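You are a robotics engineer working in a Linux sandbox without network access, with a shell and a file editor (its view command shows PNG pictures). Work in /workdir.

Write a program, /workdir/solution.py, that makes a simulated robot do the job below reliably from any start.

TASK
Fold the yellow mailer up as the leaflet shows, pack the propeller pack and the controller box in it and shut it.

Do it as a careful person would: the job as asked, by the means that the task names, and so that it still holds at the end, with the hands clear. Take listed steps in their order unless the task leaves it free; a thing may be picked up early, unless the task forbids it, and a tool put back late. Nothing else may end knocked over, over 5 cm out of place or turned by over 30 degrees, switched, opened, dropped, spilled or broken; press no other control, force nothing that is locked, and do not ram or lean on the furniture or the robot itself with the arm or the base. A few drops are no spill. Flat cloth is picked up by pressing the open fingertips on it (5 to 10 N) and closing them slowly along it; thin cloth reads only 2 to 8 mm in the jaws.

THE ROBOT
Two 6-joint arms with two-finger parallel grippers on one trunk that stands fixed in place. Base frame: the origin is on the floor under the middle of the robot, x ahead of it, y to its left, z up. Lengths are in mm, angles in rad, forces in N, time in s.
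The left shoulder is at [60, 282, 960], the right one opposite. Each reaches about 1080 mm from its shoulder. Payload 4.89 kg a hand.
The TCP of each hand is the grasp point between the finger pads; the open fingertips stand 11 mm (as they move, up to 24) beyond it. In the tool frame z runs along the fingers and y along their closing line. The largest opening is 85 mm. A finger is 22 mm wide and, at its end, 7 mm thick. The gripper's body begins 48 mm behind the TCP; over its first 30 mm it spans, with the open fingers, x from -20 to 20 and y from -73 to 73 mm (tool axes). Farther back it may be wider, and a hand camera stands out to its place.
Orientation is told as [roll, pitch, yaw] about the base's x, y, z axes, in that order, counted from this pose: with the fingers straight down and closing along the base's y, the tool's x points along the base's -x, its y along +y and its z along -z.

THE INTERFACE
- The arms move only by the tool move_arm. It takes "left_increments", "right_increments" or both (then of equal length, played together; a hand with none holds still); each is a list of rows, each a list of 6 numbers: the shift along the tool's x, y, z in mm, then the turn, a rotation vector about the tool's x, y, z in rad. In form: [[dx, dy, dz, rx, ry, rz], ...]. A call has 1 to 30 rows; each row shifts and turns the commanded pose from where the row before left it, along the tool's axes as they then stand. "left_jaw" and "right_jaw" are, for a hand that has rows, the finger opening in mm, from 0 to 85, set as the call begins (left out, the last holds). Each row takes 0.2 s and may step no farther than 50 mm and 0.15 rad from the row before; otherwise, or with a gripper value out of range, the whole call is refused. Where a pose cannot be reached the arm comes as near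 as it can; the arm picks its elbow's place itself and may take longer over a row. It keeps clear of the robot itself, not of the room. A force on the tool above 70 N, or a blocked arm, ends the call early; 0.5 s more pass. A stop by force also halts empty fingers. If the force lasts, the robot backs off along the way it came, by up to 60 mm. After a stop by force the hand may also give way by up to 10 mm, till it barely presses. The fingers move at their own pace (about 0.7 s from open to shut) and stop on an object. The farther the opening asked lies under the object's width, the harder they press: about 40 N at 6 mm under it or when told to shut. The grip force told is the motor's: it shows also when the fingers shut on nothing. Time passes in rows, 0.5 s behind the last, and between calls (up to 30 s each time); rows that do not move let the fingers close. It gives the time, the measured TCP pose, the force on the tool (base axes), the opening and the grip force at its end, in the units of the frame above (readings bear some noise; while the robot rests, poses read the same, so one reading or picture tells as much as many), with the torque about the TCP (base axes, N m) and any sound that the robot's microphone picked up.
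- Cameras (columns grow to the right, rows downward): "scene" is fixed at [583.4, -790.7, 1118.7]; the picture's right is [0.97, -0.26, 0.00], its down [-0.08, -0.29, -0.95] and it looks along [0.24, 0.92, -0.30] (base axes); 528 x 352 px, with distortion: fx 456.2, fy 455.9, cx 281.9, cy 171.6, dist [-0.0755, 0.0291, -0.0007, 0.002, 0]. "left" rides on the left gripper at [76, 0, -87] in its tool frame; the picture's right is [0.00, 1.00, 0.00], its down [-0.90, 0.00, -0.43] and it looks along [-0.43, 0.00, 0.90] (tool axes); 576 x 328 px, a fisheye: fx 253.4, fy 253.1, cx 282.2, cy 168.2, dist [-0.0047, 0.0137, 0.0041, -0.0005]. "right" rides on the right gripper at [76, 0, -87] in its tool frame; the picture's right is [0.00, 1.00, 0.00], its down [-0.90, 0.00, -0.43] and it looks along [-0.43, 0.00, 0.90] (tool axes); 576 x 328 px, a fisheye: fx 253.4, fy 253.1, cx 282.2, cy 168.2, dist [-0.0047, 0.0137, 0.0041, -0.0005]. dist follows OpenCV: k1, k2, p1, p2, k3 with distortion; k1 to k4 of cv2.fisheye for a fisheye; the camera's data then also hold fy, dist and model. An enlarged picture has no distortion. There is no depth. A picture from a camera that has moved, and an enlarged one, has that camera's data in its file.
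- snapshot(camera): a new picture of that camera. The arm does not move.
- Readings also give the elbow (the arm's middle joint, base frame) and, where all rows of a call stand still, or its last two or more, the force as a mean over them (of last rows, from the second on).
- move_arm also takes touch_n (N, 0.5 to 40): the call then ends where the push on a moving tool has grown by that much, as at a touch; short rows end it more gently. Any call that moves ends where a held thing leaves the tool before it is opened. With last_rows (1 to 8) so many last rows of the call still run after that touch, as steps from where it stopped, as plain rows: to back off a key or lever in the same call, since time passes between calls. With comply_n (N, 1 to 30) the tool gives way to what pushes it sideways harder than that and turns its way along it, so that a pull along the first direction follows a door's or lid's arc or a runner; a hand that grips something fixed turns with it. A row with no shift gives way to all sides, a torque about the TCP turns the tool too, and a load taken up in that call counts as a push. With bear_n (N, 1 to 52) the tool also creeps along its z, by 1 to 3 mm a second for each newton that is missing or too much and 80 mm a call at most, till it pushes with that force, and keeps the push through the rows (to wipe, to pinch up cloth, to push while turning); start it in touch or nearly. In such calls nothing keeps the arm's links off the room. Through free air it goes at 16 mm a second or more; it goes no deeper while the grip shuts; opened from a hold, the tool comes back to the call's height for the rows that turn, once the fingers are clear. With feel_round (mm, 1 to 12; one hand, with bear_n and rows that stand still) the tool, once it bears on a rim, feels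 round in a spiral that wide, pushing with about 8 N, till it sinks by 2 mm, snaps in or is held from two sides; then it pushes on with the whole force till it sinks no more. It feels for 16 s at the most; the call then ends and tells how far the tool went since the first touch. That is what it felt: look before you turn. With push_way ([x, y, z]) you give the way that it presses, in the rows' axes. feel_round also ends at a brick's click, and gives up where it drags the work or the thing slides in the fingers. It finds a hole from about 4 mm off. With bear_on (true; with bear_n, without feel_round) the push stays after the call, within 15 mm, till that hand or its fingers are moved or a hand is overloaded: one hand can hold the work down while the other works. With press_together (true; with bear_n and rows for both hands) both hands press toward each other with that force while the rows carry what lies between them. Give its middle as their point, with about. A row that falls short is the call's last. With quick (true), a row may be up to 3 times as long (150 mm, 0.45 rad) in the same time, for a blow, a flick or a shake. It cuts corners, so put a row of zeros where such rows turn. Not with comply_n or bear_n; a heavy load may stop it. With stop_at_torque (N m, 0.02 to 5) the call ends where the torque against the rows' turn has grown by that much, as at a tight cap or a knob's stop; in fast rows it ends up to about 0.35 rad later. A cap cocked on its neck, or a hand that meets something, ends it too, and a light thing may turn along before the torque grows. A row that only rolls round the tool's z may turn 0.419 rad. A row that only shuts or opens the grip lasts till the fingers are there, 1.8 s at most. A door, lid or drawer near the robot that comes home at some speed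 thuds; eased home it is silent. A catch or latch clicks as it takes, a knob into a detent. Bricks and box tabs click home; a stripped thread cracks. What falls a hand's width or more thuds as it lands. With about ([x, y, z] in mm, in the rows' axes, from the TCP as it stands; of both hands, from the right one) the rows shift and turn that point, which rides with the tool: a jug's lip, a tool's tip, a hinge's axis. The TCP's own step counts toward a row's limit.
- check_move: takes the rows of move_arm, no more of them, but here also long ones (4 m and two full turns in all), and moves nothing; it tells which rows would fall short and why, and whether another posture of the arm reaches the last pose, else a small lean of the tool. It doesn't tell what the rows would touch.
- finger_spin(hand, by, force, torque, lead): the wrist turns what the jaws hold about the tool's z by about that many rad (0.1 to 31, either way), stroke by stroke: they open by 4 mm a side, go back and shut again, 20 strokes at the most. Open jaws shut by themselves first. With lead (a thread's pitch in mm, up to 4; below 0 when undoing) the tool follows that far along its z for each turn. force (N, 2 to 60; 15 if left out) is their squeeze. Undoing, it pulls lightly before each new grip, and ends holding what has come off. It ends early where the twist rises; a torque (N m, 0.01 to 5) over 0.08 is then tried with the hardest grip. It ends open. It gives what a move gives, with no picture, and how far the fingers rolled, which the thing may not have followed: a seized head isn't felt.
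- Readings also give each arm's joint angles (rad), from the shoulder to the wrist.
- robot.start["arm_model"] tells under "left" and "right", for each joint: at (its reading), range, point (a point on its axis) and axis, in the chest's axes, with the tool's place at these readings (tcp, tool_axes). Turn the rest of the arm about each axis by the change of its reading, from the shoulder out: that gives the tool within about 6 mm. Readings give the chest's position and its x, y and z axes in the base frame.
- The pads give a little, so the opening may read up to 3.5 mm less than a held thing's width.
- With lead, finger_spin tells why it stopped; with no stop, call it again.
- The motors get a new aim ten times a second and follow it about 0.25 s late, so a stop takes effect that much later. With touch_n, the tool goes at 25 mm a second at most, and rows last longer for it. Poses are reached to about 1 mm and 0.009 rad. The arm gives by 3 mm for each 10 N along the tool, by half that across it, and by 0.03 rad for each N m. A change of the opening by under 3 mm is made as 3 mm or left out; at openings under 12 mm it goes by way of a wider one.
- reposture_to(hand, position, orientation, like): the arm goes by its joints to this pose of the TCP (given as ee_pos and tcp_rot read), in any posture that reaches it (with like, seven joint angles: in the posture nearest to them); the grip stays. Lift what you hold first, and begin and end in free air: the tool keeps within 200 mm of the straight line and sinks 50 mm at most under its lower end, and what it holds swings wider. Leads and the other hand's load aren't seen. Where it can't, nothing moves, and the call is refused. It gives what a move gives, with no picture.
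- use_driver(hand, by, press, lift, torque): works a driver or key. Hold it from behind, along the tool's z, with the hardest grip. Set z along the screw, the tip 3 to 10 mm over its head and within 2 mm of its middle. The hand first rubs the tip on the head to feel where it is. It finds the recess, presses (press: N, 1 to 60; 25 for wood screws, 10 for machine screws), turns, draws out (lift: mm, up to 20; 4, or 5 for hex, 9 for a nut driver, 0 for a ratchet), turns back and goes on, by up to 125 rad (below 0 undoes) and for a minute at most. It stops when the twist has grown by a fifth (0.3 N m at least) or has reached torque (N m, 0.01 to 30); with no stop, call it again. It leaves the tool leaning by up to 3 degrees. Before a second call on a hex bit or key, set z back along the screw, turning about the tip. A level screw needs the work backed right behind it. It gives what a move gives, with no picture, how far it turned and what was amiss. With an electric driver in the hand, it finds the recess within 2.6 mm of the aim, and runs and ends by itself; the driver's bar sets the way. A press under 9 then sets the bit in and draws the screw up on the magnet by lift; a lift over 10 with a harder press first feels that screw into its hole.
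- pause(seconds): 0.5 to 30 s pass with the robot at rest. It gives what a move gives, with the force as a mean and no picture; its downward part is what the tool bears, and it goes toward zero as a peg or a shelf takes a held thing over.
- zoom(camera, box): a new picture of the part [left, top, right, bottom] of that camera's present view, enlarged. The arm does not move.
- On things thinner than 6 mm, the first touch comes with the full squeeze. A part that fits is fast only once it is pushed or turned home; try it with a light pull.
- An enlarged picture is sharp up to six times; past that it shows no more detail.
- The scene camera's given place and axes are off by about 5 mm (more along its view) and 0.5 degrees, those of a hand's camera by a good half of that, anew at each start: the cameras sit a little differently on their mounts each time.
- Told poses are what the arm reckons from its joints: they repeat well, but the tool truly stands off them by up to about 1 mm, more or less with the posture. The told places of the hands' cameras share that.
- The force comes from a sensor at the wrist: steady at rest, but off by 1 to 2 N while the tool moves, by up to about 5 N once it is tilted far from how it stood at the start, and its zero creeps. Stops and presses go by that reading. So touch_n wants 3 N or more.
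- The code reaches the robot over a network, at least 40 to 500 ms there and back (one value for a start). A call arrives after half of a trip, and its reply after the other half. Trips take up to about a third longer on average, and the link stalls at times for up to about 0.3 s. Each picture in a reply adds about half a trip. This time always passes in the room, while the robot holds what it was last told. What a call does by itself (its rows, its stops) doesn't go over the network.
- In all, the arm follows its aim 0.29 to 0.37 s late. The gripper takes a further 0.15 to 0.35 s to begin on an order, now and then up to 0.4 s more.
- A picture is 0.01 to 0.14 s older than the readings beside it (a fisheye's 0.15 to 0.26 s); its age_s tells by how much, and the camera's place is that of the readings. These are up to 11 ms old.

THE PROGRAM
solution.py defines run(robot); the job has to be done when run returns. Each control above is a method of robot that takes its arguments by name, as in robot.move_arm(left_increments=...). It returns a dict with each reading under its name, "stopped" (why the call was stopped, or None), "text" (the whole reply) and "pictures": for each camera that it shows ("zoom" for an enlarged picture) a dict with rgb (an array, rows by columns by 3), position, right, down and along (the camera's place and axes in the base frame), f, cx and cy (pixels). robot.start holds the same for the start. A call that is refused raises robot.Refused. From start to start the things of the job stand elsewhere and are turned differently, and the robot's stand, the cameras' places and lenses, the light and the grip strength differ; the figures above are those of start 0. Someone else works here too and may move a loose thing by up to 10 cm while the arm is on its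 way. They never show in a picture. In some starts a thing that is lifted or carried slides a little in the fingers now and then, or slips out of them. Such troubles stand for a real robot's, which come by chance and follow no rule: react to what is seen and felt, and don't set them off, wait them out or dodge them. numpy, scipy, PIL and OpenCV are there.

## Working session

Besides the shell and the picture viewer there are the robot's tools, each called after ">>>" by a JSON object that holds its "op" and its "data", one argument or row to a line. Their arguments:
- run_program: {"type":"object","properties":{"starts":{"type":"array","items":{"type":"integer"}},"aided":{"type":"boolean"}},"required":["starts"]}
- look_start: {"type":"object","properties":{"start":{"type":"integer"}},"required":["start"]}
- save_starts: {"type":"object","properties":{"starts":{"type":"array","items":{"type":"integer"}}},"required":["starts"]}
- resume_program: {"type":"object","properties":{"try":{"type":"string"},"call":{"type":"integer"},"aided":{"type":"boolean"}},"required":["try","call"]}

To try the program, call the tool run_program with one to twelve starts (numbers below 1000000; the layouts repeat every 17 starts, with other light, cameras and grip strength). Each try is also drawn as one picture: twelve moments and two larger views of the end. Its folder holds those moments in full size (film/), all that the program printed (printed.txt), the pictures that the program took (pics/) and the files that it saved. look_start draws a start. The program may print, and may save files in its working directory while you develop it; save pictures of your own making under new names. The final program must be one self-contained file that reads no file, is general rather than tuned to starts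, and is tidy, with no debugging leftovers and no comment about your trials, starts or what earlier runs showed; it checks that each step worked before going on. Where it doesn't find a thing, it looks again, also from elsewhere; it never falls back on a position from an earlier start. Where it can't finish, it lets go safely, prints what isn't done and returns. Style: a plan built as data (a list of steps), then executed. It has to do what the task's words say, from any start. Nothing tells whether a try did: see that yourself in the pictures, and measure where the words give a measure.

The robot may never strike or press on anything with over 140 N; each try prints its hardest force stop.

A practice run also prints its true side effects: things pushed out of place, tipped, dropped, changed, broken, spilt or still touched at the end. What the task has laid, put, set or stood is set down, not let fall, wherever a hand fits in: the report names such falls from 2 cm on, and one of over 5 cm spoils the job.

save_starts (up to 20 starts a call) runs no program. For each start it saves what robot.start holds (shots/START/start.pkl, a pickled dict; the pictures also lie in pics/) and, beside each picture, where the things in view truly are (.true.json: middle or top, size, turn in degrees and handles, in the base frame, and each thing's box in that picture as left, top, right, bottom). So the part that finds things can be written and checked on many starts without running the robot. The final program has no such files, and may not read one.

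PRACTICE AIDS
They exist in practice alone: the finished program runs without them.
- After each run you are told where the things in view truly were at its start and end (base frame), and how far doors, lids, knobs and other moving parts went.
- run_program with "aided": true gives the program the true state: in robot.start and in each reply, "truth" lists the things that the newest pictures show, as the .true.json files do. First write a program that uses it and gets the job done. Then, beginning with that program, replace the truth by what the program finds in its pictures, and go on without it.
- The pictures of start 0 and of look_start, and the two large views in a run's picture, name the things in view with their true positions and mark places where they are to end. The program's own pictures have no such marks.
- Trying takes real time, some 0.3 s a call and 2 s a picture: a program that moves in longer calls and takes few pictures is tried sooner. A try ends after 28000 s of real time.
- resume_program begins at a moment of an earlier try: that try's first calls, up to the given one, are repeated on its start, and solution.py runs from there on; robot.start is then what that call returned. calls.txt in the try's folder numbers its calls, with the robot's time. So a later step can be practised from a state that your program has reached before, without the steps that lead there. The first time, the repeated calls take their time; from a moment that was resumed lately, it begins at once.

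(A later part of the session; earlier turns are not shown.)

```bash
cd /workdir && wc -l src/*.py && cat src/a_head.py src/b_arms.py
```

```text
   86 src/a_head.py
   99 src/b_arms.py
   67 src/c_shapes.py
  205 src/d_eyes.py
  546 src/e_job.py
 1003 total
"""Fold a roll-end mailer, pack two small boxes in it and shut it, with two hands.

The mailer's frame has its origin on the table under the middle of its floor,
u to the right, v toward the lid and z up.  Lengths are in mm, angles in degrees.
"""
from collections import namedtuple

import cv2
import numpy as np
from scipy import ndimage
from scipy.spatial.transform import Rotation

X, Y, Z = np.eye(3)
TABLE = 750.0
CARD = 3.0                          # the card's thickness
HAND = {-1: "left", 1: "right"}     # a side of the mailer and the hand that works there
SHOULDER = {-1: (60, 282, 960), 1: (60, -282, 960)}
STIFFNESS = 2.4                     # N for each mm that a hand is sent into something


class Failed(Exception):
    """A step could not be done."""


def require(holds, trouble):
    if not holds:
        raise Failed(trouble)


def vec(*parts):
    return np.array(parts, float)


def unit(a):
    return a / np.linalg.norm(a)


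def sin(a):
    return np.sin(np.radians(a))


def cos(a):
    return np.cos(np.radians(a))


def rot(axis, angle):
    return Rotation.from_rotvec(unit(np.asarray(axis, float)) * np.radians(angle)).as_matrix()


def wrap(angle, period=360):
    return (angle + period / 2) % period - period / 2


def span(first, last, step):
    """Evenly spaced values from first to last, no farther apart than step."""
    return np.linspace(first, last, int(np.ceil(abs(last - first) / step)) + 1)


class Frame:
    """A place and a turn on the table."""

    def __init__(self, x, y, yaw):
        self.origin, self.yaw, self.axes = vec(x, y, TABLE), yaw, rot(Z, yaw)

    def moved(self, x, y, yaw):
        return Frame(self.origin[0] + x, self.origin[1] + y, self.yaw + yaw)

    def world(self, points):
        return self.origin + np.asarray(points, float) @ self.axes.T

    def local(self, points):
        return (np.asarray(points, float) - self.origin) @ self.axes

    def facing(self, point):
        """This frame or its half turn, whichever has the point behind it."""
        return self.moved(0, 0, 180 if self.local(point)[0] > 0 else 0)

    def pose(self, tip, axes, jaw=0):
        """The TCP pose that puts the point between the fingertips at tip."""
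        axes = self.axes @ axes
        return self.world(tip) - finger_length(jaw) * axes[:, 2], axes


ROOM = Frame(0, 0, -90)             # the axes of a mailer whose lid points away from the robot


# ---------------------------------------------------------------- the hands

def finger_length(jaw):
    """How far the fingertips stand beyond the TCP at this opening."""
    return np.sqrt(57.1 ** 2 - (jaw / 2 - 5.4) ** 2) - 33.0


def lean(to_u=0, to_v=0, camera=(0, -1)):
    """Tool axes for fingers that point down from a wrist leaning so far toward u and v."""
    z = -unit(vec(np.tan(np.radians(to_u)), np.tan(np.radians(to_v)), 1))
    x = vec(*camera, 0)
    x = unit(x - z * (x @ z))
    return np.column_stack([x, np.cross(z, x), z])


def lowest(axes, normal=Z):
    """How far the foremost corner of shut fingertips stands out toward a face with this normal."""
    return 11 * abs(normal @ axes[:, 0]) + 7 * abs(normal @ axes[:, 1])


def between(start, way, step, turn):
    """The poses along a list of poses, no farther apart than step and turn."""
    poses = []
    for end in way:
        shift = end[0] - start[0]
        spin = Rotation.from_matrix(start[1].T @ end[1]).as_rotvec()
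        n = int(max(1, np.ceil(np.linalg.norm(shift) / step), np.ceil(np.degrees(np.linalg.norm(spin)) / turn)))
        poses += [(start[0] + shift * i / n, start[1] @ Rotation.from_rotvec(spin * i / n).as_matrix())
                  for i in range(1, n + 1)]
        start = end
    return poses


class Arms:
    """Moves the hands through lists of poses, and keeps track of the commanded ones."""

    def __init__(self, robot):
        self.robot, self.reading = robot, robot.start
        self.aim = {side: self.measured(side) for side in HAND}
        self.jaw = {side: self.read(side, "grip_width") for side in HAND}

    def read(self, side, name):
        return self.reading[f"{HAND[side]}_{name}"]

    def measured(self, side):
        axes = Rotation.from_euler("xyz", self.read(side, "tcp_rot")).as_matrix() @ np.diag([-1.0, 1, -1])
        return vec(*self.read(side, "ee_pos")), axes

    def tip(self, side):
        place, axes = self.measured(side)
        return place + finger_length(self.jaw[side]) * axes[:, 2]

    def rows(self, side, poses):
        rows, (place, axes) = [], self.aim[side]
        for new_place, new_axes in poses:
            spin = Rotation.from_matrix(axes.T @ new_axes).as_rotvec()
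            rows.append([float(x) for x in (*(axes.T @ (new_place - place)), *spin)])
            place, axes = new_place, new_axes
        return rows

    def move(self, ways, jaws=None, step=40, turn=8, rest=0, **options):
        """Play the hands' ways together; tells why the move was stopped, if it was."""
        paths = {side: between(self.aim[side], way, step, turn) or [self.aim[side]] for side, way in ways.items()}
        count = max(map(len, paths.values())) + rest
        for side, jaw in (jaws or {}).items():
            self.jaw[side] = options[HAND[side] + "_jaw"] = float(jaw)
        for first in range(0, count, 30):
            parts = {side: (path + path[-1:] * count)[first:min(first + 30, count)] for side, path in paths.items()}
            rows = {HAND[side] + "_increments": self.rows(side, part) for side, part in parts.items()}
            self.reading = self.robot.move_arm(**rows, **options)
            stopped = self.reading["stopped"] or ("out of reach" in self.reading["text"] and "out of reach")
            if stopped:
                self.aim = {side: self.measured(side) for side in HAND}
                return stopped
            self.aim.update({side: part[-1] for side, part in parts.items()})
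        return None

    def together(self, ways, jaws=None, **options):
        """Move the hands; being stopped on the way is a failure."""
        stopped = self.move(ways, jaws, **options)
        require(not stopped, stopped)

    def go(self, side, *way, jaw=None, **options):
        self.together({side: way}, None if jaw is None else {side: jaw}, **options)

    def nudge(self, side, pose, jaw, **options):
        """A short move of fingers that work on yielding card, which may seem to slip from them."""
        goal = {-side: [self.aim[-side]], side: [pose]}
        stopped = self.move({side: [pose]}, {side: jaw}, **options)
        for _ in range(3):
            if stopped and "left the tool" in stopped:
                stopped = self.move(goal, {side: jaw}, **options)
        require(not stopped, stopped)

    def shifted(self, side, shift):
        return self.aim[side][0] + shift, self.aim[side][1]

    def wait(self, seconds):
        self.reading = self.robot.pause(seconds=seconds)
```

```bash
cd /workdir && cat src/e_job.py
```

```text
# ---------------------------------------------------------------- the job

# Pairs of hand poses (tip and axes in ROOM) from which the table is searched.
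OUTLOOKS = [
    {-1: ((-300, 600, 400), lean(0, -3)), 1: ((200, 600, 400), lean(0, -3))},
    {-1: ((-330, 760, 350), lean(-12, 0, camera=(-1, 0))), 1: ((260, 760, 350), lean(12, 0, camera=(1, 0)))},
    {-1: ((-170, 680, 300), lean(-8, -8)), 1: ((110, 680, 300), lean(8, -8))},
    {-1: ((-420, 780, 300), lean(0, -12)), 1: ((330, 780, 300), lean(0, -12))},
    {-1: ((-230, 820, 300), lean(0, -12)), 1: ((110, 820, 300), lean(0, -12))},
]


class Job:
    def __init__(self, robot):
        self.robot, self.arms = robot, Arms(robot)
        self.mounts = {side: np.zeros(6) for side in HAND}      # how each camera sits off its told place
        self.edge = self.bare = None                            # the table's near edge and a plan of its bare parts
        self.box, self.folds = None, {}                         # the mailer's frame and the angles of its creases
        self.items = {}                                         # the items' frames
        self.holding = set()                                    # the hands that grip the mailer
        self.loads = {}                                         # for a hand that carries an item: it and the grasp

    # ------------------------------------------------------------ moving about

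    def at(self, tip, axes, jaw=0):
        return self.box.pose(tip, axes, jaw)

    def risen(self, side, height):
        """The hand's pose straight above where it is, with its tip at least so high over the table."""
        return self.arms.shifted(side, max(0, TABLE + height - self.arms.tip(side)[2]) * Z)

    def hover(self, side, tip, axes, jaw=0, height=130):
        """Rise, cross over at a safe height and come down to tip."""
        over = self.at((tip[0], tip[1], max(height, tip[2])), axes, jaw)
        self.arms.go(side, self.risen(side, height), over, self.at(tip, axes, jaw), jaw=jaw)

    def aside(self, side):
        """Take a free hand out of the other's way."""
        self.hover(side, (side * 250, -30, 150), lean(side * 20, 0, camera=(side, 0)), height=150)

    def press(self, side, u, v, axes, height, jaw=0, force=35):
        """Hold the card down with the fingertips."""
        level = CARD + lowest(axes)
        self.hover(side, (u, v, level + 6), axes, jaw, height)
        self.arms.go(side, self.at((u, v, level - force / STIFFNESS), axes, jaw), step=4, rest=1)
        require(self.arms.read(side, "force")[2] > force / 3, "there is no card to hold down")

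    def hold(self, side):
        """Grip the front wall with this hand alone and bear down on it."""
        arms, axes = self.arms, lean(side * 25, 0, camera=(side, 0))
        if side in self.holding:
            return
        self.release(-side)
        self.aside(-side)
        z, jaw = (47, 22) if self.folds.get(f"{HAND[side]} outer wall") else (34, 30)
        self.hover(side, (side * 200, -53, 110), axes, jaw, height=110)
        arms.go(side, self.at((side * 50, -53, 100), axes, jaw), self.at((side * 50, -53, 75), axes, jaw))
        arms.go(side, self.at((side * 32, -52, z), axes, jaw), step=15)
        self.holding.add(side)
        arms.go(side, jaw=0, rest=4)
        arms.go(side, arms.shifted(side, -5 * Z), step=3, rest=1)
        require(1.5 < arms.read(side, "grip_width") < 8, "the fingers missed the front wall")

    def release(self, *sides):
        """Let go of the mailer and draw the fingers back."""
        arms, sides = self.arms, self.holding.intersection(sides)
        if sides:
            arms.move({side: [arms.shifted(side, 4.5 * Z)] for side in sides})
            arms.move({side: [] for side in sides}, {side: 24 for side in sides}, rest=3)
            arms.move({side: [arms.shifted(side, -70 * arms.aim[side][1][:, 2])] for side in sides})
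            self.holding -= sides

    def withdraw(self):
        """Set down what is carried, let go of the mailer and lift both hands clear."""
        arms = self.arms
        self.release(*HAND)
        for side in list(self.loads):
            self.unload(side)
        arms.move({side: [arms.shifted(side, -40 * arms.aim[side][1][:, 2])]
                   for side in HAND if arms.tip(side)[2] < TABLE + 240} or {1: []})
        arms.move({side: [self.risen(side, 270)] for side in HAND})
        arms.move({side: [ROOM.pose(*pose)] for side, pose in OUTLOOKS[0].items()})

    # ------------------------------------------------------------ looking

    def view(self, side):
        return View(self.robot.snapshot(camera=HAND[side])["pictures"][HAND[side]], self.mounts[side])

    def views_from(self, poses):
        self.arms.move({side: [self.risen(side, 260), ROOM.pose(*pose)] for side, pose in poses.items()},
                       {side: 0 for side in poses}, rest=3)
        return [self.view(side) for side in poses]

    def search(self, what, find, views=(), least=1):
        """What find makes of some views, or else of new ones from more and more outlooks; and those views."""
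        found = find(views) if views else None
        if found is None:
            views = []
            for count, poses in enumerate(OUTLOOKS, 1):
                views += self.views_from(poses)
                found = find(views) if count >= least else None
                if found is not None:
                    break
        require(found is not None, f"the {what} is not to be seen")
        return found, views

    def survey(self):
        """Find the flat blank, the table's edge and the items, and learn how the cameras sit."""
        frame, views = self.search("blank", find_blank, least=3)
        self.box, self.bare = calibrate(views, frame), plan_of(views, "white") > 0.5
        self.edge, _ = self.search("table's edge", find_edge, views)
        for item in (CONTROLLER, PROPELLERS):
            self.items[item], _ = self.search(item.name, lambda views: find_item(views, item), views)

    def inspect(self, side, expected=None, slack=20):
        """Look at the mailer with a free hand, note its place, and check the expected angles of some folds."""
        expected = expected or {}
        for shift in (0, 40):
            views = []
            for v, axes in ((0, lean(side * 18, 0, camera=(side, 0))), (-50, lean(side * 15, -10))):
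                tip = side * (120 + shift), v - shift, 270 + shift
                self.arms.go(side, self.risen(side, 260), self.at(tip, axes), jaw=0, rest=3)
                views.append(self.view(side))
            found = follow_mailer(views, self.box, {**self.folds, **expected}, list(expected))
            if found:
                break
        require(found, "the mailer does not look as it should")
        self.box, self.folds = found
        for name, angle in expected.items():
            require(abs(self.folds[name] - angle) < slack, f"the {name} stands at {self.folds[name]:.0f} degrees")
        return views

    # ------------------------------------------------------------ carrying the items

    def side_of(self, item):
        return -1 if self.items[item].origin[1] > 40 else 1

    def pick(self, side, item):
        """Take an item across its width, from the side of the shoulder, and lift it a little."""
        arms, width = self.arms, item.size[1]
        for _ in range(5):
            frame = self.items[item].facing(SHOULDER[side])
            toward = frame.local(SHOULDER[side])[:2]
            tilt = unit(toward) * np.clip((np.linalg.norm(toward) - 850) / 4, 0, 25)
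            axes = lean(tilt[0], np.clip(tilt[1], -7, 7), camera=(-1, 0))
            height = max(45, min(110, arms.tip(side)[2] - TABLE))
            arms.go(side, *[frame.pose((0, 0, z), axes, width) for z in (height, 45)], jaw=85, rest=3)
            self.items[item], _ = self.search(item.name, lambda views: find_item(views, item), [self.view(side)])
            seen = self.items[item]
            if np.linalg.norm(seen.origin - frame.origin) < 8 and abs(wrap(seen.yaw - frame.yaw, 180)) < 8:
                break
        else:
            raise Failed(f"the {item.name} does not stay where it is seen")
        frame = Frame(*seen.origin[:2], frame.yaw + wrap(seen.yaw - frame.yaw, 180))
        arms.go(side, *[frame.pose((0, 0, z), axes, width) for z in (30, 6)], jaw=width + 22, step=10, rest=1)
        self.loads[side] = item, axes
        arms.go(side, jaw=width - 3, rest=4)
        self.carry(side, (frame, 25))
        return frame

    def carry(self, side, *way, **options):
        """Take the item in this hand through frames, each with the level of its bottom."""
        item, axes = self.loads[side]
        width = item.size[1]
        self.arms.go(side, *[frame.pose((0, 0, 6 + level), axes, width) for frame, level in way], **options)
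        self.items[item] = way[-1][0]
        require(width - 2 < self.arms.read(side, "grip_width") < width + 4, f"the {item.name} is not in the fingers")

    def set_down(self, side, frame, level):
        """Lower the carried item until it rests at this level, and let go of it."""
        arms, (item, _) = self.arms, self.loads[side]
        self.carry(side, (frame, level + 12), step=12, rest=1)
        require(arms.read(side, "force")[2] < 8, f"the {item.name} does not go down")
        self.carry(side, (frame, level - 0.5), step=4, rest=2)
        arms.go(side, jaw=item.size[1] + 7, rest=3)
        del self.loads[side]
        arms.go(side, self.risen(side, 110), step=25)

    def unload(self, side):
        """Put back on the table, beside the mailer, what a hand may still carry."""
        arms, (item, _) = self.arms, self.loads[side]
        frame = self.items[item]
        if arms.read(side, "grip_width") > item.size[1] - 2:
            arms.move({side: [self.risen(side, 85)]})
            arms.move({side: [arms.shifted(side, (frame.origin - arms.tip(side)) * (1, 1, 0))]})
            arms.move({side: [arms.shifted(side, (TABLE + 6 - arms.tip(side)[2]) * Z)]}, step=10, touch_n=6)
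        arms.move({side: []}, {side: item.size[1] + 12}, rest=3)
        del self.loads[side]

    # ------------------------------------------------------------ making ready

    def next_stage(self, box):
        """Where one stroke takes the blank on its way to lie with its front wall over the table's edge."""
        turn = wrap(ROOM.yaw - box.yaw)
        step = np.clip(turn, -37, 37)
        return Frame(self.edge + 70 + min(abs(turn - step), 70), 40, box.yaw + step)

    def working_room(self):
        """A plan of where the blank will pass and the hands will work low over the table."""
        faces, box = [], self.box
        for _ in range(6):
            stage = self.next_stage(box)
            for part in span(0, 1, 0.125):
                faces += mailer_faces(box.moved(*(stage.origin - box.origin)[:2] * part, (stage.yaw - box.yaw) * part), {})
            box = stage
        faces.append(box.world([(u, v, 0) for u, v in symmetric((280, -120), (280, 120))]))
        return ndimage.distance_transform_edt(~covered(faces)) * 2 < 20

    def park(self, item):
        """If an item lies in the way or far off, move it to a bare place beside the working room."""
        side, busy = self.side_of(item), self.working_room()
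        frame, (length, width, _) = self.items[item], item.size
        place = covered(item_faces(frame, item))
        if not (busy & place).any() and np.linalg.norm(frame.local(SHOULDER[side])[:2]) < 860:
            return
        free = (self.bare | ndimage.binary_dilation(place, iterations=8)) & ~busy & (PLAN_X[:, None] > self.edge + 30)
        spots = np.argwhere(ndimage.minimum_filter(free, (length // 2 + 12, width // 2 + 24)))
        spots = np.column_stack([PLAN_X[spots[:, 0]], PLAN_Y[spots[:, 1]]])
        spots = spots[(np.linalg.norm(spots - SHOULDER[side][:2], axis=1) < 855) & (side * (40 - spots[:, 1]) > 260)]
        if len(spots):
            goal = Frame(*min(spots, key=lambda spot: np.linalg.norm(spot - (self.edge + 200, 40 - side * 370))), 0)
            self.pick(side, item)
            self.carry(side, (goal, 25), step=30)
            self.set_down(side, goal, 0)

    def align(self):
        """Slide the blank, stroke by stroke under both hands' fingertips, to the table's edge."""
        arms = self.arms
        for _ in range(10):
            box, stage = self.box, self.next_stage(self.box)
            turn, shift = stage.yaw - box.yaw, stage.origin - box.origin
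            if abs(turn) < 3 and abs(shift[0]) < 5 and abs(shift[1]) < 20:
                return
            turn, shift = 1.35 * turn, shift + np.clip(0.15 * shift, -8, 8)
            parts = span(0, 1, 1 / (3 + abs(turn) / 4 + np.linalg.norm(shift) / 8))
            frames = [Frame(*(box.origin + shift * part)[:2], ROOM.yaw + turn * (part - 0.5)) for part in parts]
            ways = {side: [frame.pose((side * 100, 0, 1), lean(side * 12, -12)) for frame in frames] for side in HAND}
            arms.together({side: [(way[0][0] + z * Z, way[0][1]) for z in (110, 12)] for side, way in ways.items()},
                          {side: 0 for side in HAND})
            arms.together({side: way[:1] for side, way in ways.items()}, step=4)
            arms.together(ways, rest=1)
            self.box, _ = self.search("blank", find_blank, self.views_from(OUTLOOKS[2]))
        raise Failed("the blank does not follow the hands")

    # ------------------------------------------------------------ folding the tray
    # A crease keeps a little over half of its deepest bend, so each one is bent far past square.

    def back_wall(self):
        """Tip the blank over the table's edge, get a finger under the lid, and swing lid and back wall over."""
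        arms = self.arms

        def arc(angle):
            u, radius = np.interp(angle, (80, 112), (-48, -20)), np.interp(angle, (80, 112), (190, 50))
            axes = lean(np.interp(angle, (45, 100), (-50, -25)),
                        np.interp(angle, (30, 90, 120, 150), (0, 30, 30, 15)), camera=(1, 0))
            return self.at((u, 51.5 + radius * cos(angle), 1.5 + radius * sin(angle)), axes)

        self.hover(1, (30, -102, 12), lean(15, -10), height=90)
        arms.go(1, self.at((30, -102, -8), lean(15, -10)), step=4, rest=1)
        place, axes = arc(6)
        arms.go(-1, *[(place + self.box.axes @ (-70, 0, z), axes) for z in (120, 10)], arc(6), jaw=0)
        self.press(1, 0, -25, lean(0, -50), height=40, jaw=85)
        arms.go(-1, *map(arc, span(6, 80, 7)), *map(arc, span(84, 153, 4)))
        arms.wait(10)
        way_out = [self.at(tip, lean(-35, 15, camera=(1, 0))) for tip in ((-35, 75, 60), (-70, 105, 60), (-190, 105, 70))]
        arms.go(-1, *map(arc, span(153, 120, 7)), *way_out, self.at((-230, -40, 100), lean(-20, -20)))
        self.folds["lid"] = -4
        self.inspect(-1, {"back wall": 84})

    def front_wall(self):
        """Lift the front wall from below, where it stands out over the table's edge."""
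        arms, axes = self.arms, lean(-20, -40)

        def arc(angle):
            radius = 54 if angle < 32 else 50
            return self.at((-45, -51.5, 1.5) + rot(X, -angle) @ (0, -radius, -9), axes)

        self.aside(-1)
        self.press(1, 30, 22, lean(15, -8), height=60)
        self.hover(-1, (-45, -135, -22), axes, height=60)
        arms.go(-1, self.at((-45, -108, -22), axes), *map(arc, span(-10, 30, 8)), *map(arc, span(35, 160, 6)), step=10)
        arms.wait(10)
        arms.go(-1, *map(arc, span(150, 70, 15)), self.at((-45, -110, 110), axes), self.at((-180, -80, 150), axes))
        self.inspect(-1, {"front wall": 88})

    def ear(self, side, end):
        """Sweep in the ear at this side of the back (1) or front (-1) wall."""
        def arc(angle):
            out, back = 35 * cos(angle) + 10 * sin(angle), 10 * cos(angle) - 35 * sin(angle)
            axes = lean(side * 48, -end * np.interp(angle, (60, 150), (0, 30)), camera=(side, 0))
            return self.at((side * (85 + out), end * (52.5 + back), 15), axes)

        def off(angle, out, up):
            place, axes = arc(angle)
            return place + self.box.axes @ (side * out, 0, up), axes

        self.arms.go(side, off(-32, 55, 90), off(-32, 45, 20), jaw=0)
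        self.arms.go(side, *map(arc, span(-32, 164, 9)), rest=10)
        self.arms.go(side, *map(arc, span(164, 60, 15)), off(60, 50, 90))

    def ears(self, side):
        self.hold(-side)
        self.aside(side)
        for end in (1, -1):
            self.ear(side, end)
        self.inspect(side, {f"{HAND[side]} {end} ear": 88 for end in ("back", "front")}, slack=35)

    def square_back(self, side):
        """Push the back wall upright again, which has given way while its ears were bent."""
        def at(u, v, z):
            return self.at((side * u, v, z), lean(side * 58, 0, camera=(side, 0)))

        self.hold(-side)
        self.aside(side)
        self.arms.go(side, at(180, 85, 90), at(110, 85, 36), at(72, 85, 36))
        self.arms.go(side, at(72, 63, 36), step=5, rest=3)
        self.arms.go(side, at(72, 80, 36), at(180, 80, 80))
        self.inspect(side, {"back wall": 86}, slack=12)

    def side_wall(self, side):
        """Raise a side wall, roll it over the ears and pinch it shut; the hand goes on holding it."""
        arms = self.arms
        self.hold(-side)
        self.aside(side)
        place, axes = arms.aim[-side]

        def tilt(angle):
            foot, turn = self.box.world((-side * 90, 0, 0)), rot(-side * self.box.axes[:, 1], angle)
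            return foot + turn @ (place + 4 * Z - foot), turn @ axes

        def rise(angle):
            radius = np.interp(angle, (30, 70), (114, 99))
            out, up = radius * cos(angle) + 9 * sin(angle), radius * sin(angle) - 9 * cos(angle)
            return self.at((side * (88.3 + out), 0, 1.5 + up), lean(side * np.interp(angle, (30, 90), (45, 25))))

        def roll(angle, jaw=0):
            radius = 36 + jaw / 10
            out, up = radius * cos(angle) + 8 * sin(angle) + jaw / 2, radius * sin(angle) - 3 * cos(angle)
            return self.at((side * (88.3 + out), 0, 64.5 + up), lean(side * np.interp(angle, (105, 150), (25, 5))), jaw)

        self.hover(side, (side * 245, 0, 16), lean(side * 45), height=90)
        arms.go(-side, *map(tilt, span(0, 13, 2)))
        arms.go(side, rise(11))
        arms.go(-side, *map(tilt, span(13, 0, 2)), (place, axes))
        arms.go(side, *map(rise, span(11, 90, 6)), *map(roll, span(96, 152, 6)))
        self.holding.add(side)
        for jaw in (21, 42, 62):
            arms.go(side, roll(152, jaw), jaw=jaw, step=6, rest=2)
        arms.go(side, self.at((side * 80, 0, 60), lean(side * 3), 62), self.at((side * 76, 0, 42), lean(), 62), step=6)
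        for jaw, z in ((42, 38), (42, 20), (32, 18), (24, 18), (18, 18), (13, 18)):
            arms.nudge(side, self.at((side * (91.5 - jaw / 2), 0, z), lean(), jaw), jaw, step=4, rest=2)
        self.lock(side)
        require(7.5 < arms.read(side, "grip_width") < 12, f"the {HAND[side]} wall is not three layers thick")
        self.folds.update({f"{HAND[side]} {part}": 90
                           for part in ("outer wall", "wall top", "inner wall", "front ear", "back ear")})
        self.release(-side)
        self.inspect(-side)

    def seat(self, side):
        """Press a side wall's top down, so that its tab snaps into the floor."""
        arms, axes = self.arms, lean(side * 5)
        self.release(*HAND)
        self.aside(-side)
        self.hover(side, (side * 84, 0, 76), axes, height=100)
        arms.go(side, self.at((side * 84, 0, 58), axes), step=3, rest=4)
        height = arms.tip(side)[2] - TABLE
        self.hover(side, (side * 180, -30, 130), axes)
        require(62 < height < 68.5, f"the {HAND[side]} wall is {height:.0f} mm high")
        self.inspect(side, {f"{HAND[side]} outer wall": 90})

    # ------------------------------------------------------------ packing

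    def inside(self, item, views):
        """Whether these views show the item lying in the mailer."""
        frame = find_item(views, item, item.level)
        return frame is not None and (np.abs(self.box.local(frame.origin)[:2]) < (45, 30)).all()

    def pack(self, item):
        arms, side = self.arms, self.side_of(item)
        if self.inside(item, self.inspect(-side)):
            return
        self.aside(side)
        self.pick(side, item)
        beside = Frame(*self.box.world((side * 250, -5, 0))[:2], self.box.yaw + item.turn).facing(SHOULDER[side])
        self.carry(side, (beside, 25), step=30)
        self.inspect(-side)
        self.aside(-side)
        self.carry(side, (beside, 80), rest=3)
        seen = find_item([self.view(side)], item, 80)
        require(seen is not None, f"the {item.name} hangs askew in the fingers")
        slid = beside.local(seen.origin)[0]
        require(abs(slid) < item.size[0] / 3, f"the {item.name} has slid in the fingers")
        goal = Frame(*self.box.world((0, -5, 0))[:2], self.box.yaw + item.turn).facing(SHOULDER[side])
        goal = Frame(*goal.world((-slid, 0, 0))[:2], goal.yaw)
        self.carry(side, (goal, 80), step=30)
        self.items[item] = beside
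        self.set_down(side, goal, item.level)
        self.aside(side)
        require(self.inside(item, self.inspect(side)), f"the {item.name} is not in the mailer")

    # ------------------------------------------------------------ shutting

    def lid_back(self):
        """How far the open lid leans back from upright."""
        return 90 - self.folds["back wall"] - self.folds["lid"]

    @staticmethod
    def on_lid(back, u, along, ahead=0):
        """A point of the lid when it leans back by so much from upright."""
        return vec(0, 52, 64.3) + rot(X, -back) @ (u, -ahead, along)

    def tuck_flap(self):
        """Pinch the tuck flap and turn it forward, then push it on round with one finger."""
        arms = self.arms
        self.hold(-1)
        self.aside(1)
        back = self.lid_back()
        crease = self.on_lid(back, 25, 99.7)

        def grip(angle, jaw=3):
            turn = rot(X, angle)
            return self.at(crease + 32 * turn[:, 2], turn @ lean(camera=(1, 0)), jaw)

        def push(angle):
            turn, tilt = rot(X, angle), rot(X, np.interp(angle, (70, 135), (70, 40)))
            return self.at(crease + turn @ (0, 1.5, 38) - 30 * tilt[:, 1], tilt @ lean(camera=(1, 0)), 60)

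        place, axes = grip(15)
        arms.go(1, *[(place + self.box.axes @ (u, 10, 0), axes) for u in (220, 0)], jaw=80)
        arms.nudge(1, grip(15), 0, rest=5)
        require(1.5 < arms.read(1, "grip_width") < 8, "the fingers missed the tuck flap")
        arms.go(1, *map(grip, span(15, 70, 5)))
        arms.go(1, jaw=60, rest=4)
        arms.nudge(1, push(70), 60, step=10)
        arms.go(1, *map(push, span(70, 150, 6)), rest=8)
        arms.go(1, *map(push, span(150, 70, 14)))
        arms.go(1, arms.shifted(1, -70 * arms.aim[1][1][:, 2]))
        self.inspect(1, {"tuck flap": 86})

    def wing(self, side):
        """Sweep a wing of the lid forward and round, then pinch it against the lid."""
        arms = self.arms
        self.hold(-side)
        self.aside(side)
        back = self.lid_back()
        axes = rot(X, -back) @ lean(side * 55, 0, camera=(side, 0))

        def at(out, ahead, along, jaw=50):
            return self.at(self.on_lid(back, side * (83.3 + out), along, ahead - jaw / 2), axes, jaw)

        def arc(angle):
            radius, along = np.interp(angle, (70, 110), (44, 32)), np.interp(angle, (70, 110), (42, 52))
            ahead = radius * sin(angle) - 1.5 * cos(angle) - np.interp(angle, (80, 100), (7, 0))
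            return at(radius * cos(angle) + 1.5 * sin(angle), ahead, along)

        arms.go(side, at(130, -30, 110), at(44, -30, 42), jaw=50)
        arms.go(side, *map(arc, span(0, 140, 8)), step=10)
        arms.nudge(side, at(-30, 13.5, 52, 15), 15, rest=12)
        arms.go(side, jaw=50, rest=3)
        arms.nudge(side, at(-10, 30, 52), 50, step=10)
        arms.go(side, at(40, 30, 70), at(130, 30, 110))
        self.inspect(side, {f"{HAND[side]} wing": 88})

    def shut(self):
        """Bring the lid down with one hand while the other steers the tuck flap in behind the front wall."""
        arms, front = self.arms, lean(20, -45, camera=(0, 1))
        self.release(*HAND)
        self.aside(-1)
        start = self.lid_back()

        def behind(back, gap=0):
            axes, normal = lean(np.interp(back, (-60, 10), (-22, -38)), 8), rot(X, -back) @ Y
            tip = self.on_lid(back, 0, np.interp(back, (-60, -30), (72, 86)))
            return self.at(tip + (1.5 + lowest(axes, normal) + gap) * normal, axes)

        def before(back, bend):
            turn, along = rot(X, bend - back), np.interp(back, (-64, -52), (28, 35))
            return self.at(self.on_lid(back, 0, 99.7) + turn @ (0, 1.5 + lowest(front, turn[:, 1]), along), front)

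        self.hover(1, (20, -52, 72), front, height=110)
        arms.go(1, self.at((20, -52, 57), front), step=4, rest=1)
        place, axes = behind(start, 20)
        arms.go(-1, (place + self.box.axes @ (-150, 10, 10), axes), (place, axes), jaw=0)
        arms.go(-1, *map(behind, span(start, -46, 4)), step=8, rest=10)
        arms.go(-1, *map(behind, span(-46, -28, 4)))
        way = (20, -52, 67), (10, -62, 76), (0, -95, 95), (0, -80, 160)
        arms.go(1, *[self.at(tip, front) for tip in way], before(-28, 55))
        arms.go(1, *[before(-28, bend) for bend in span(55, 110, 8)], step=8)
        backs = span(-28, -64, 2)
        arms.together({-1: [behind(back) for back in backs],
                       1: [before(back, np.interp(back, (-45, -28), (118, 110))) for back in backs]})
        arms.go(1, self.at((0, -110, 110), front), self.at((150, -110, 150), front))
        arms.go(-1, *map(behind, span(-64, -95, 3)), rest=4)
        self.aside(-1)
        self.inspect(1, {"lid": 90}, slack=8)


Step = namedtuple("Step", "what action arguments")

MAKING_READY = [
    Step("find the blank and the items", Job.survey, ()),
    Step("move the controller box out of the way", Job.park, (CONTROLLER,)),
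    Step("move the propeller pack out of the way", Job.park, (PROPELLERS,)),
    Step("slide the blank to the table's edge", Job.align, ()),
]
PLAN = 2 * MAKING_READY + [         # the second round sees to whatever has been shifted in the first
    Step("raise the back wall", Job.back_wall, ()),
    Step("raise the front wall", Job.front_wall, ()),
    Step("fold in the left ears", Job.ears, (-1,)),
    Step("fold in the right ears", Job.ears, (1,)),
    Step("square the back wall", Job.square_back, (1,)),
    Step("roll the right wall over its ears", Job.side_wall, (1,)),
    Step("roll the left wall over its ears", Job.side_wall, (-1,)),
    Step("lock the left wall", Job.seat, (-1,)),
    Step("lock the right wall", Job.seat, (1,)),
    Step("pack the controller box", Job.pack, (CONTROLLER,)),
    Step("pack the propeller pack", Job.pack, (PROPELLERS,)),
    Step("fold the tuck flap", Job.tuck_flap, ()),
    Step("fold the right wing", Job.wing, (1,)),
    Step("fold the left wing", Job.wing, (-1,)),
    Step("shut the lid", Job.shut, ()),
]
TRIES = 3


def execute(job, plan):
    """Work through a plan, with a few tries for each step; gives the steps that are not done."""
    for number, step in enumerate(plan):
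        for _ in range(TRIES):
            try:
                step.action(job, *step.arguments)
                break
            except (Failed, job.robot.Refused) as trouble:
                print(f"Trouble with '{step.what}': {trouble}")
                job.withdraw()
        else:
            return plan[number:]
    job.withdraw()
    return []


def run(robot):
    left = execute(Job(robot), PLAN)
    print("Not done: " + "; ".join(step.what for step in left) if left else "The mailer is packed and shut.")
```

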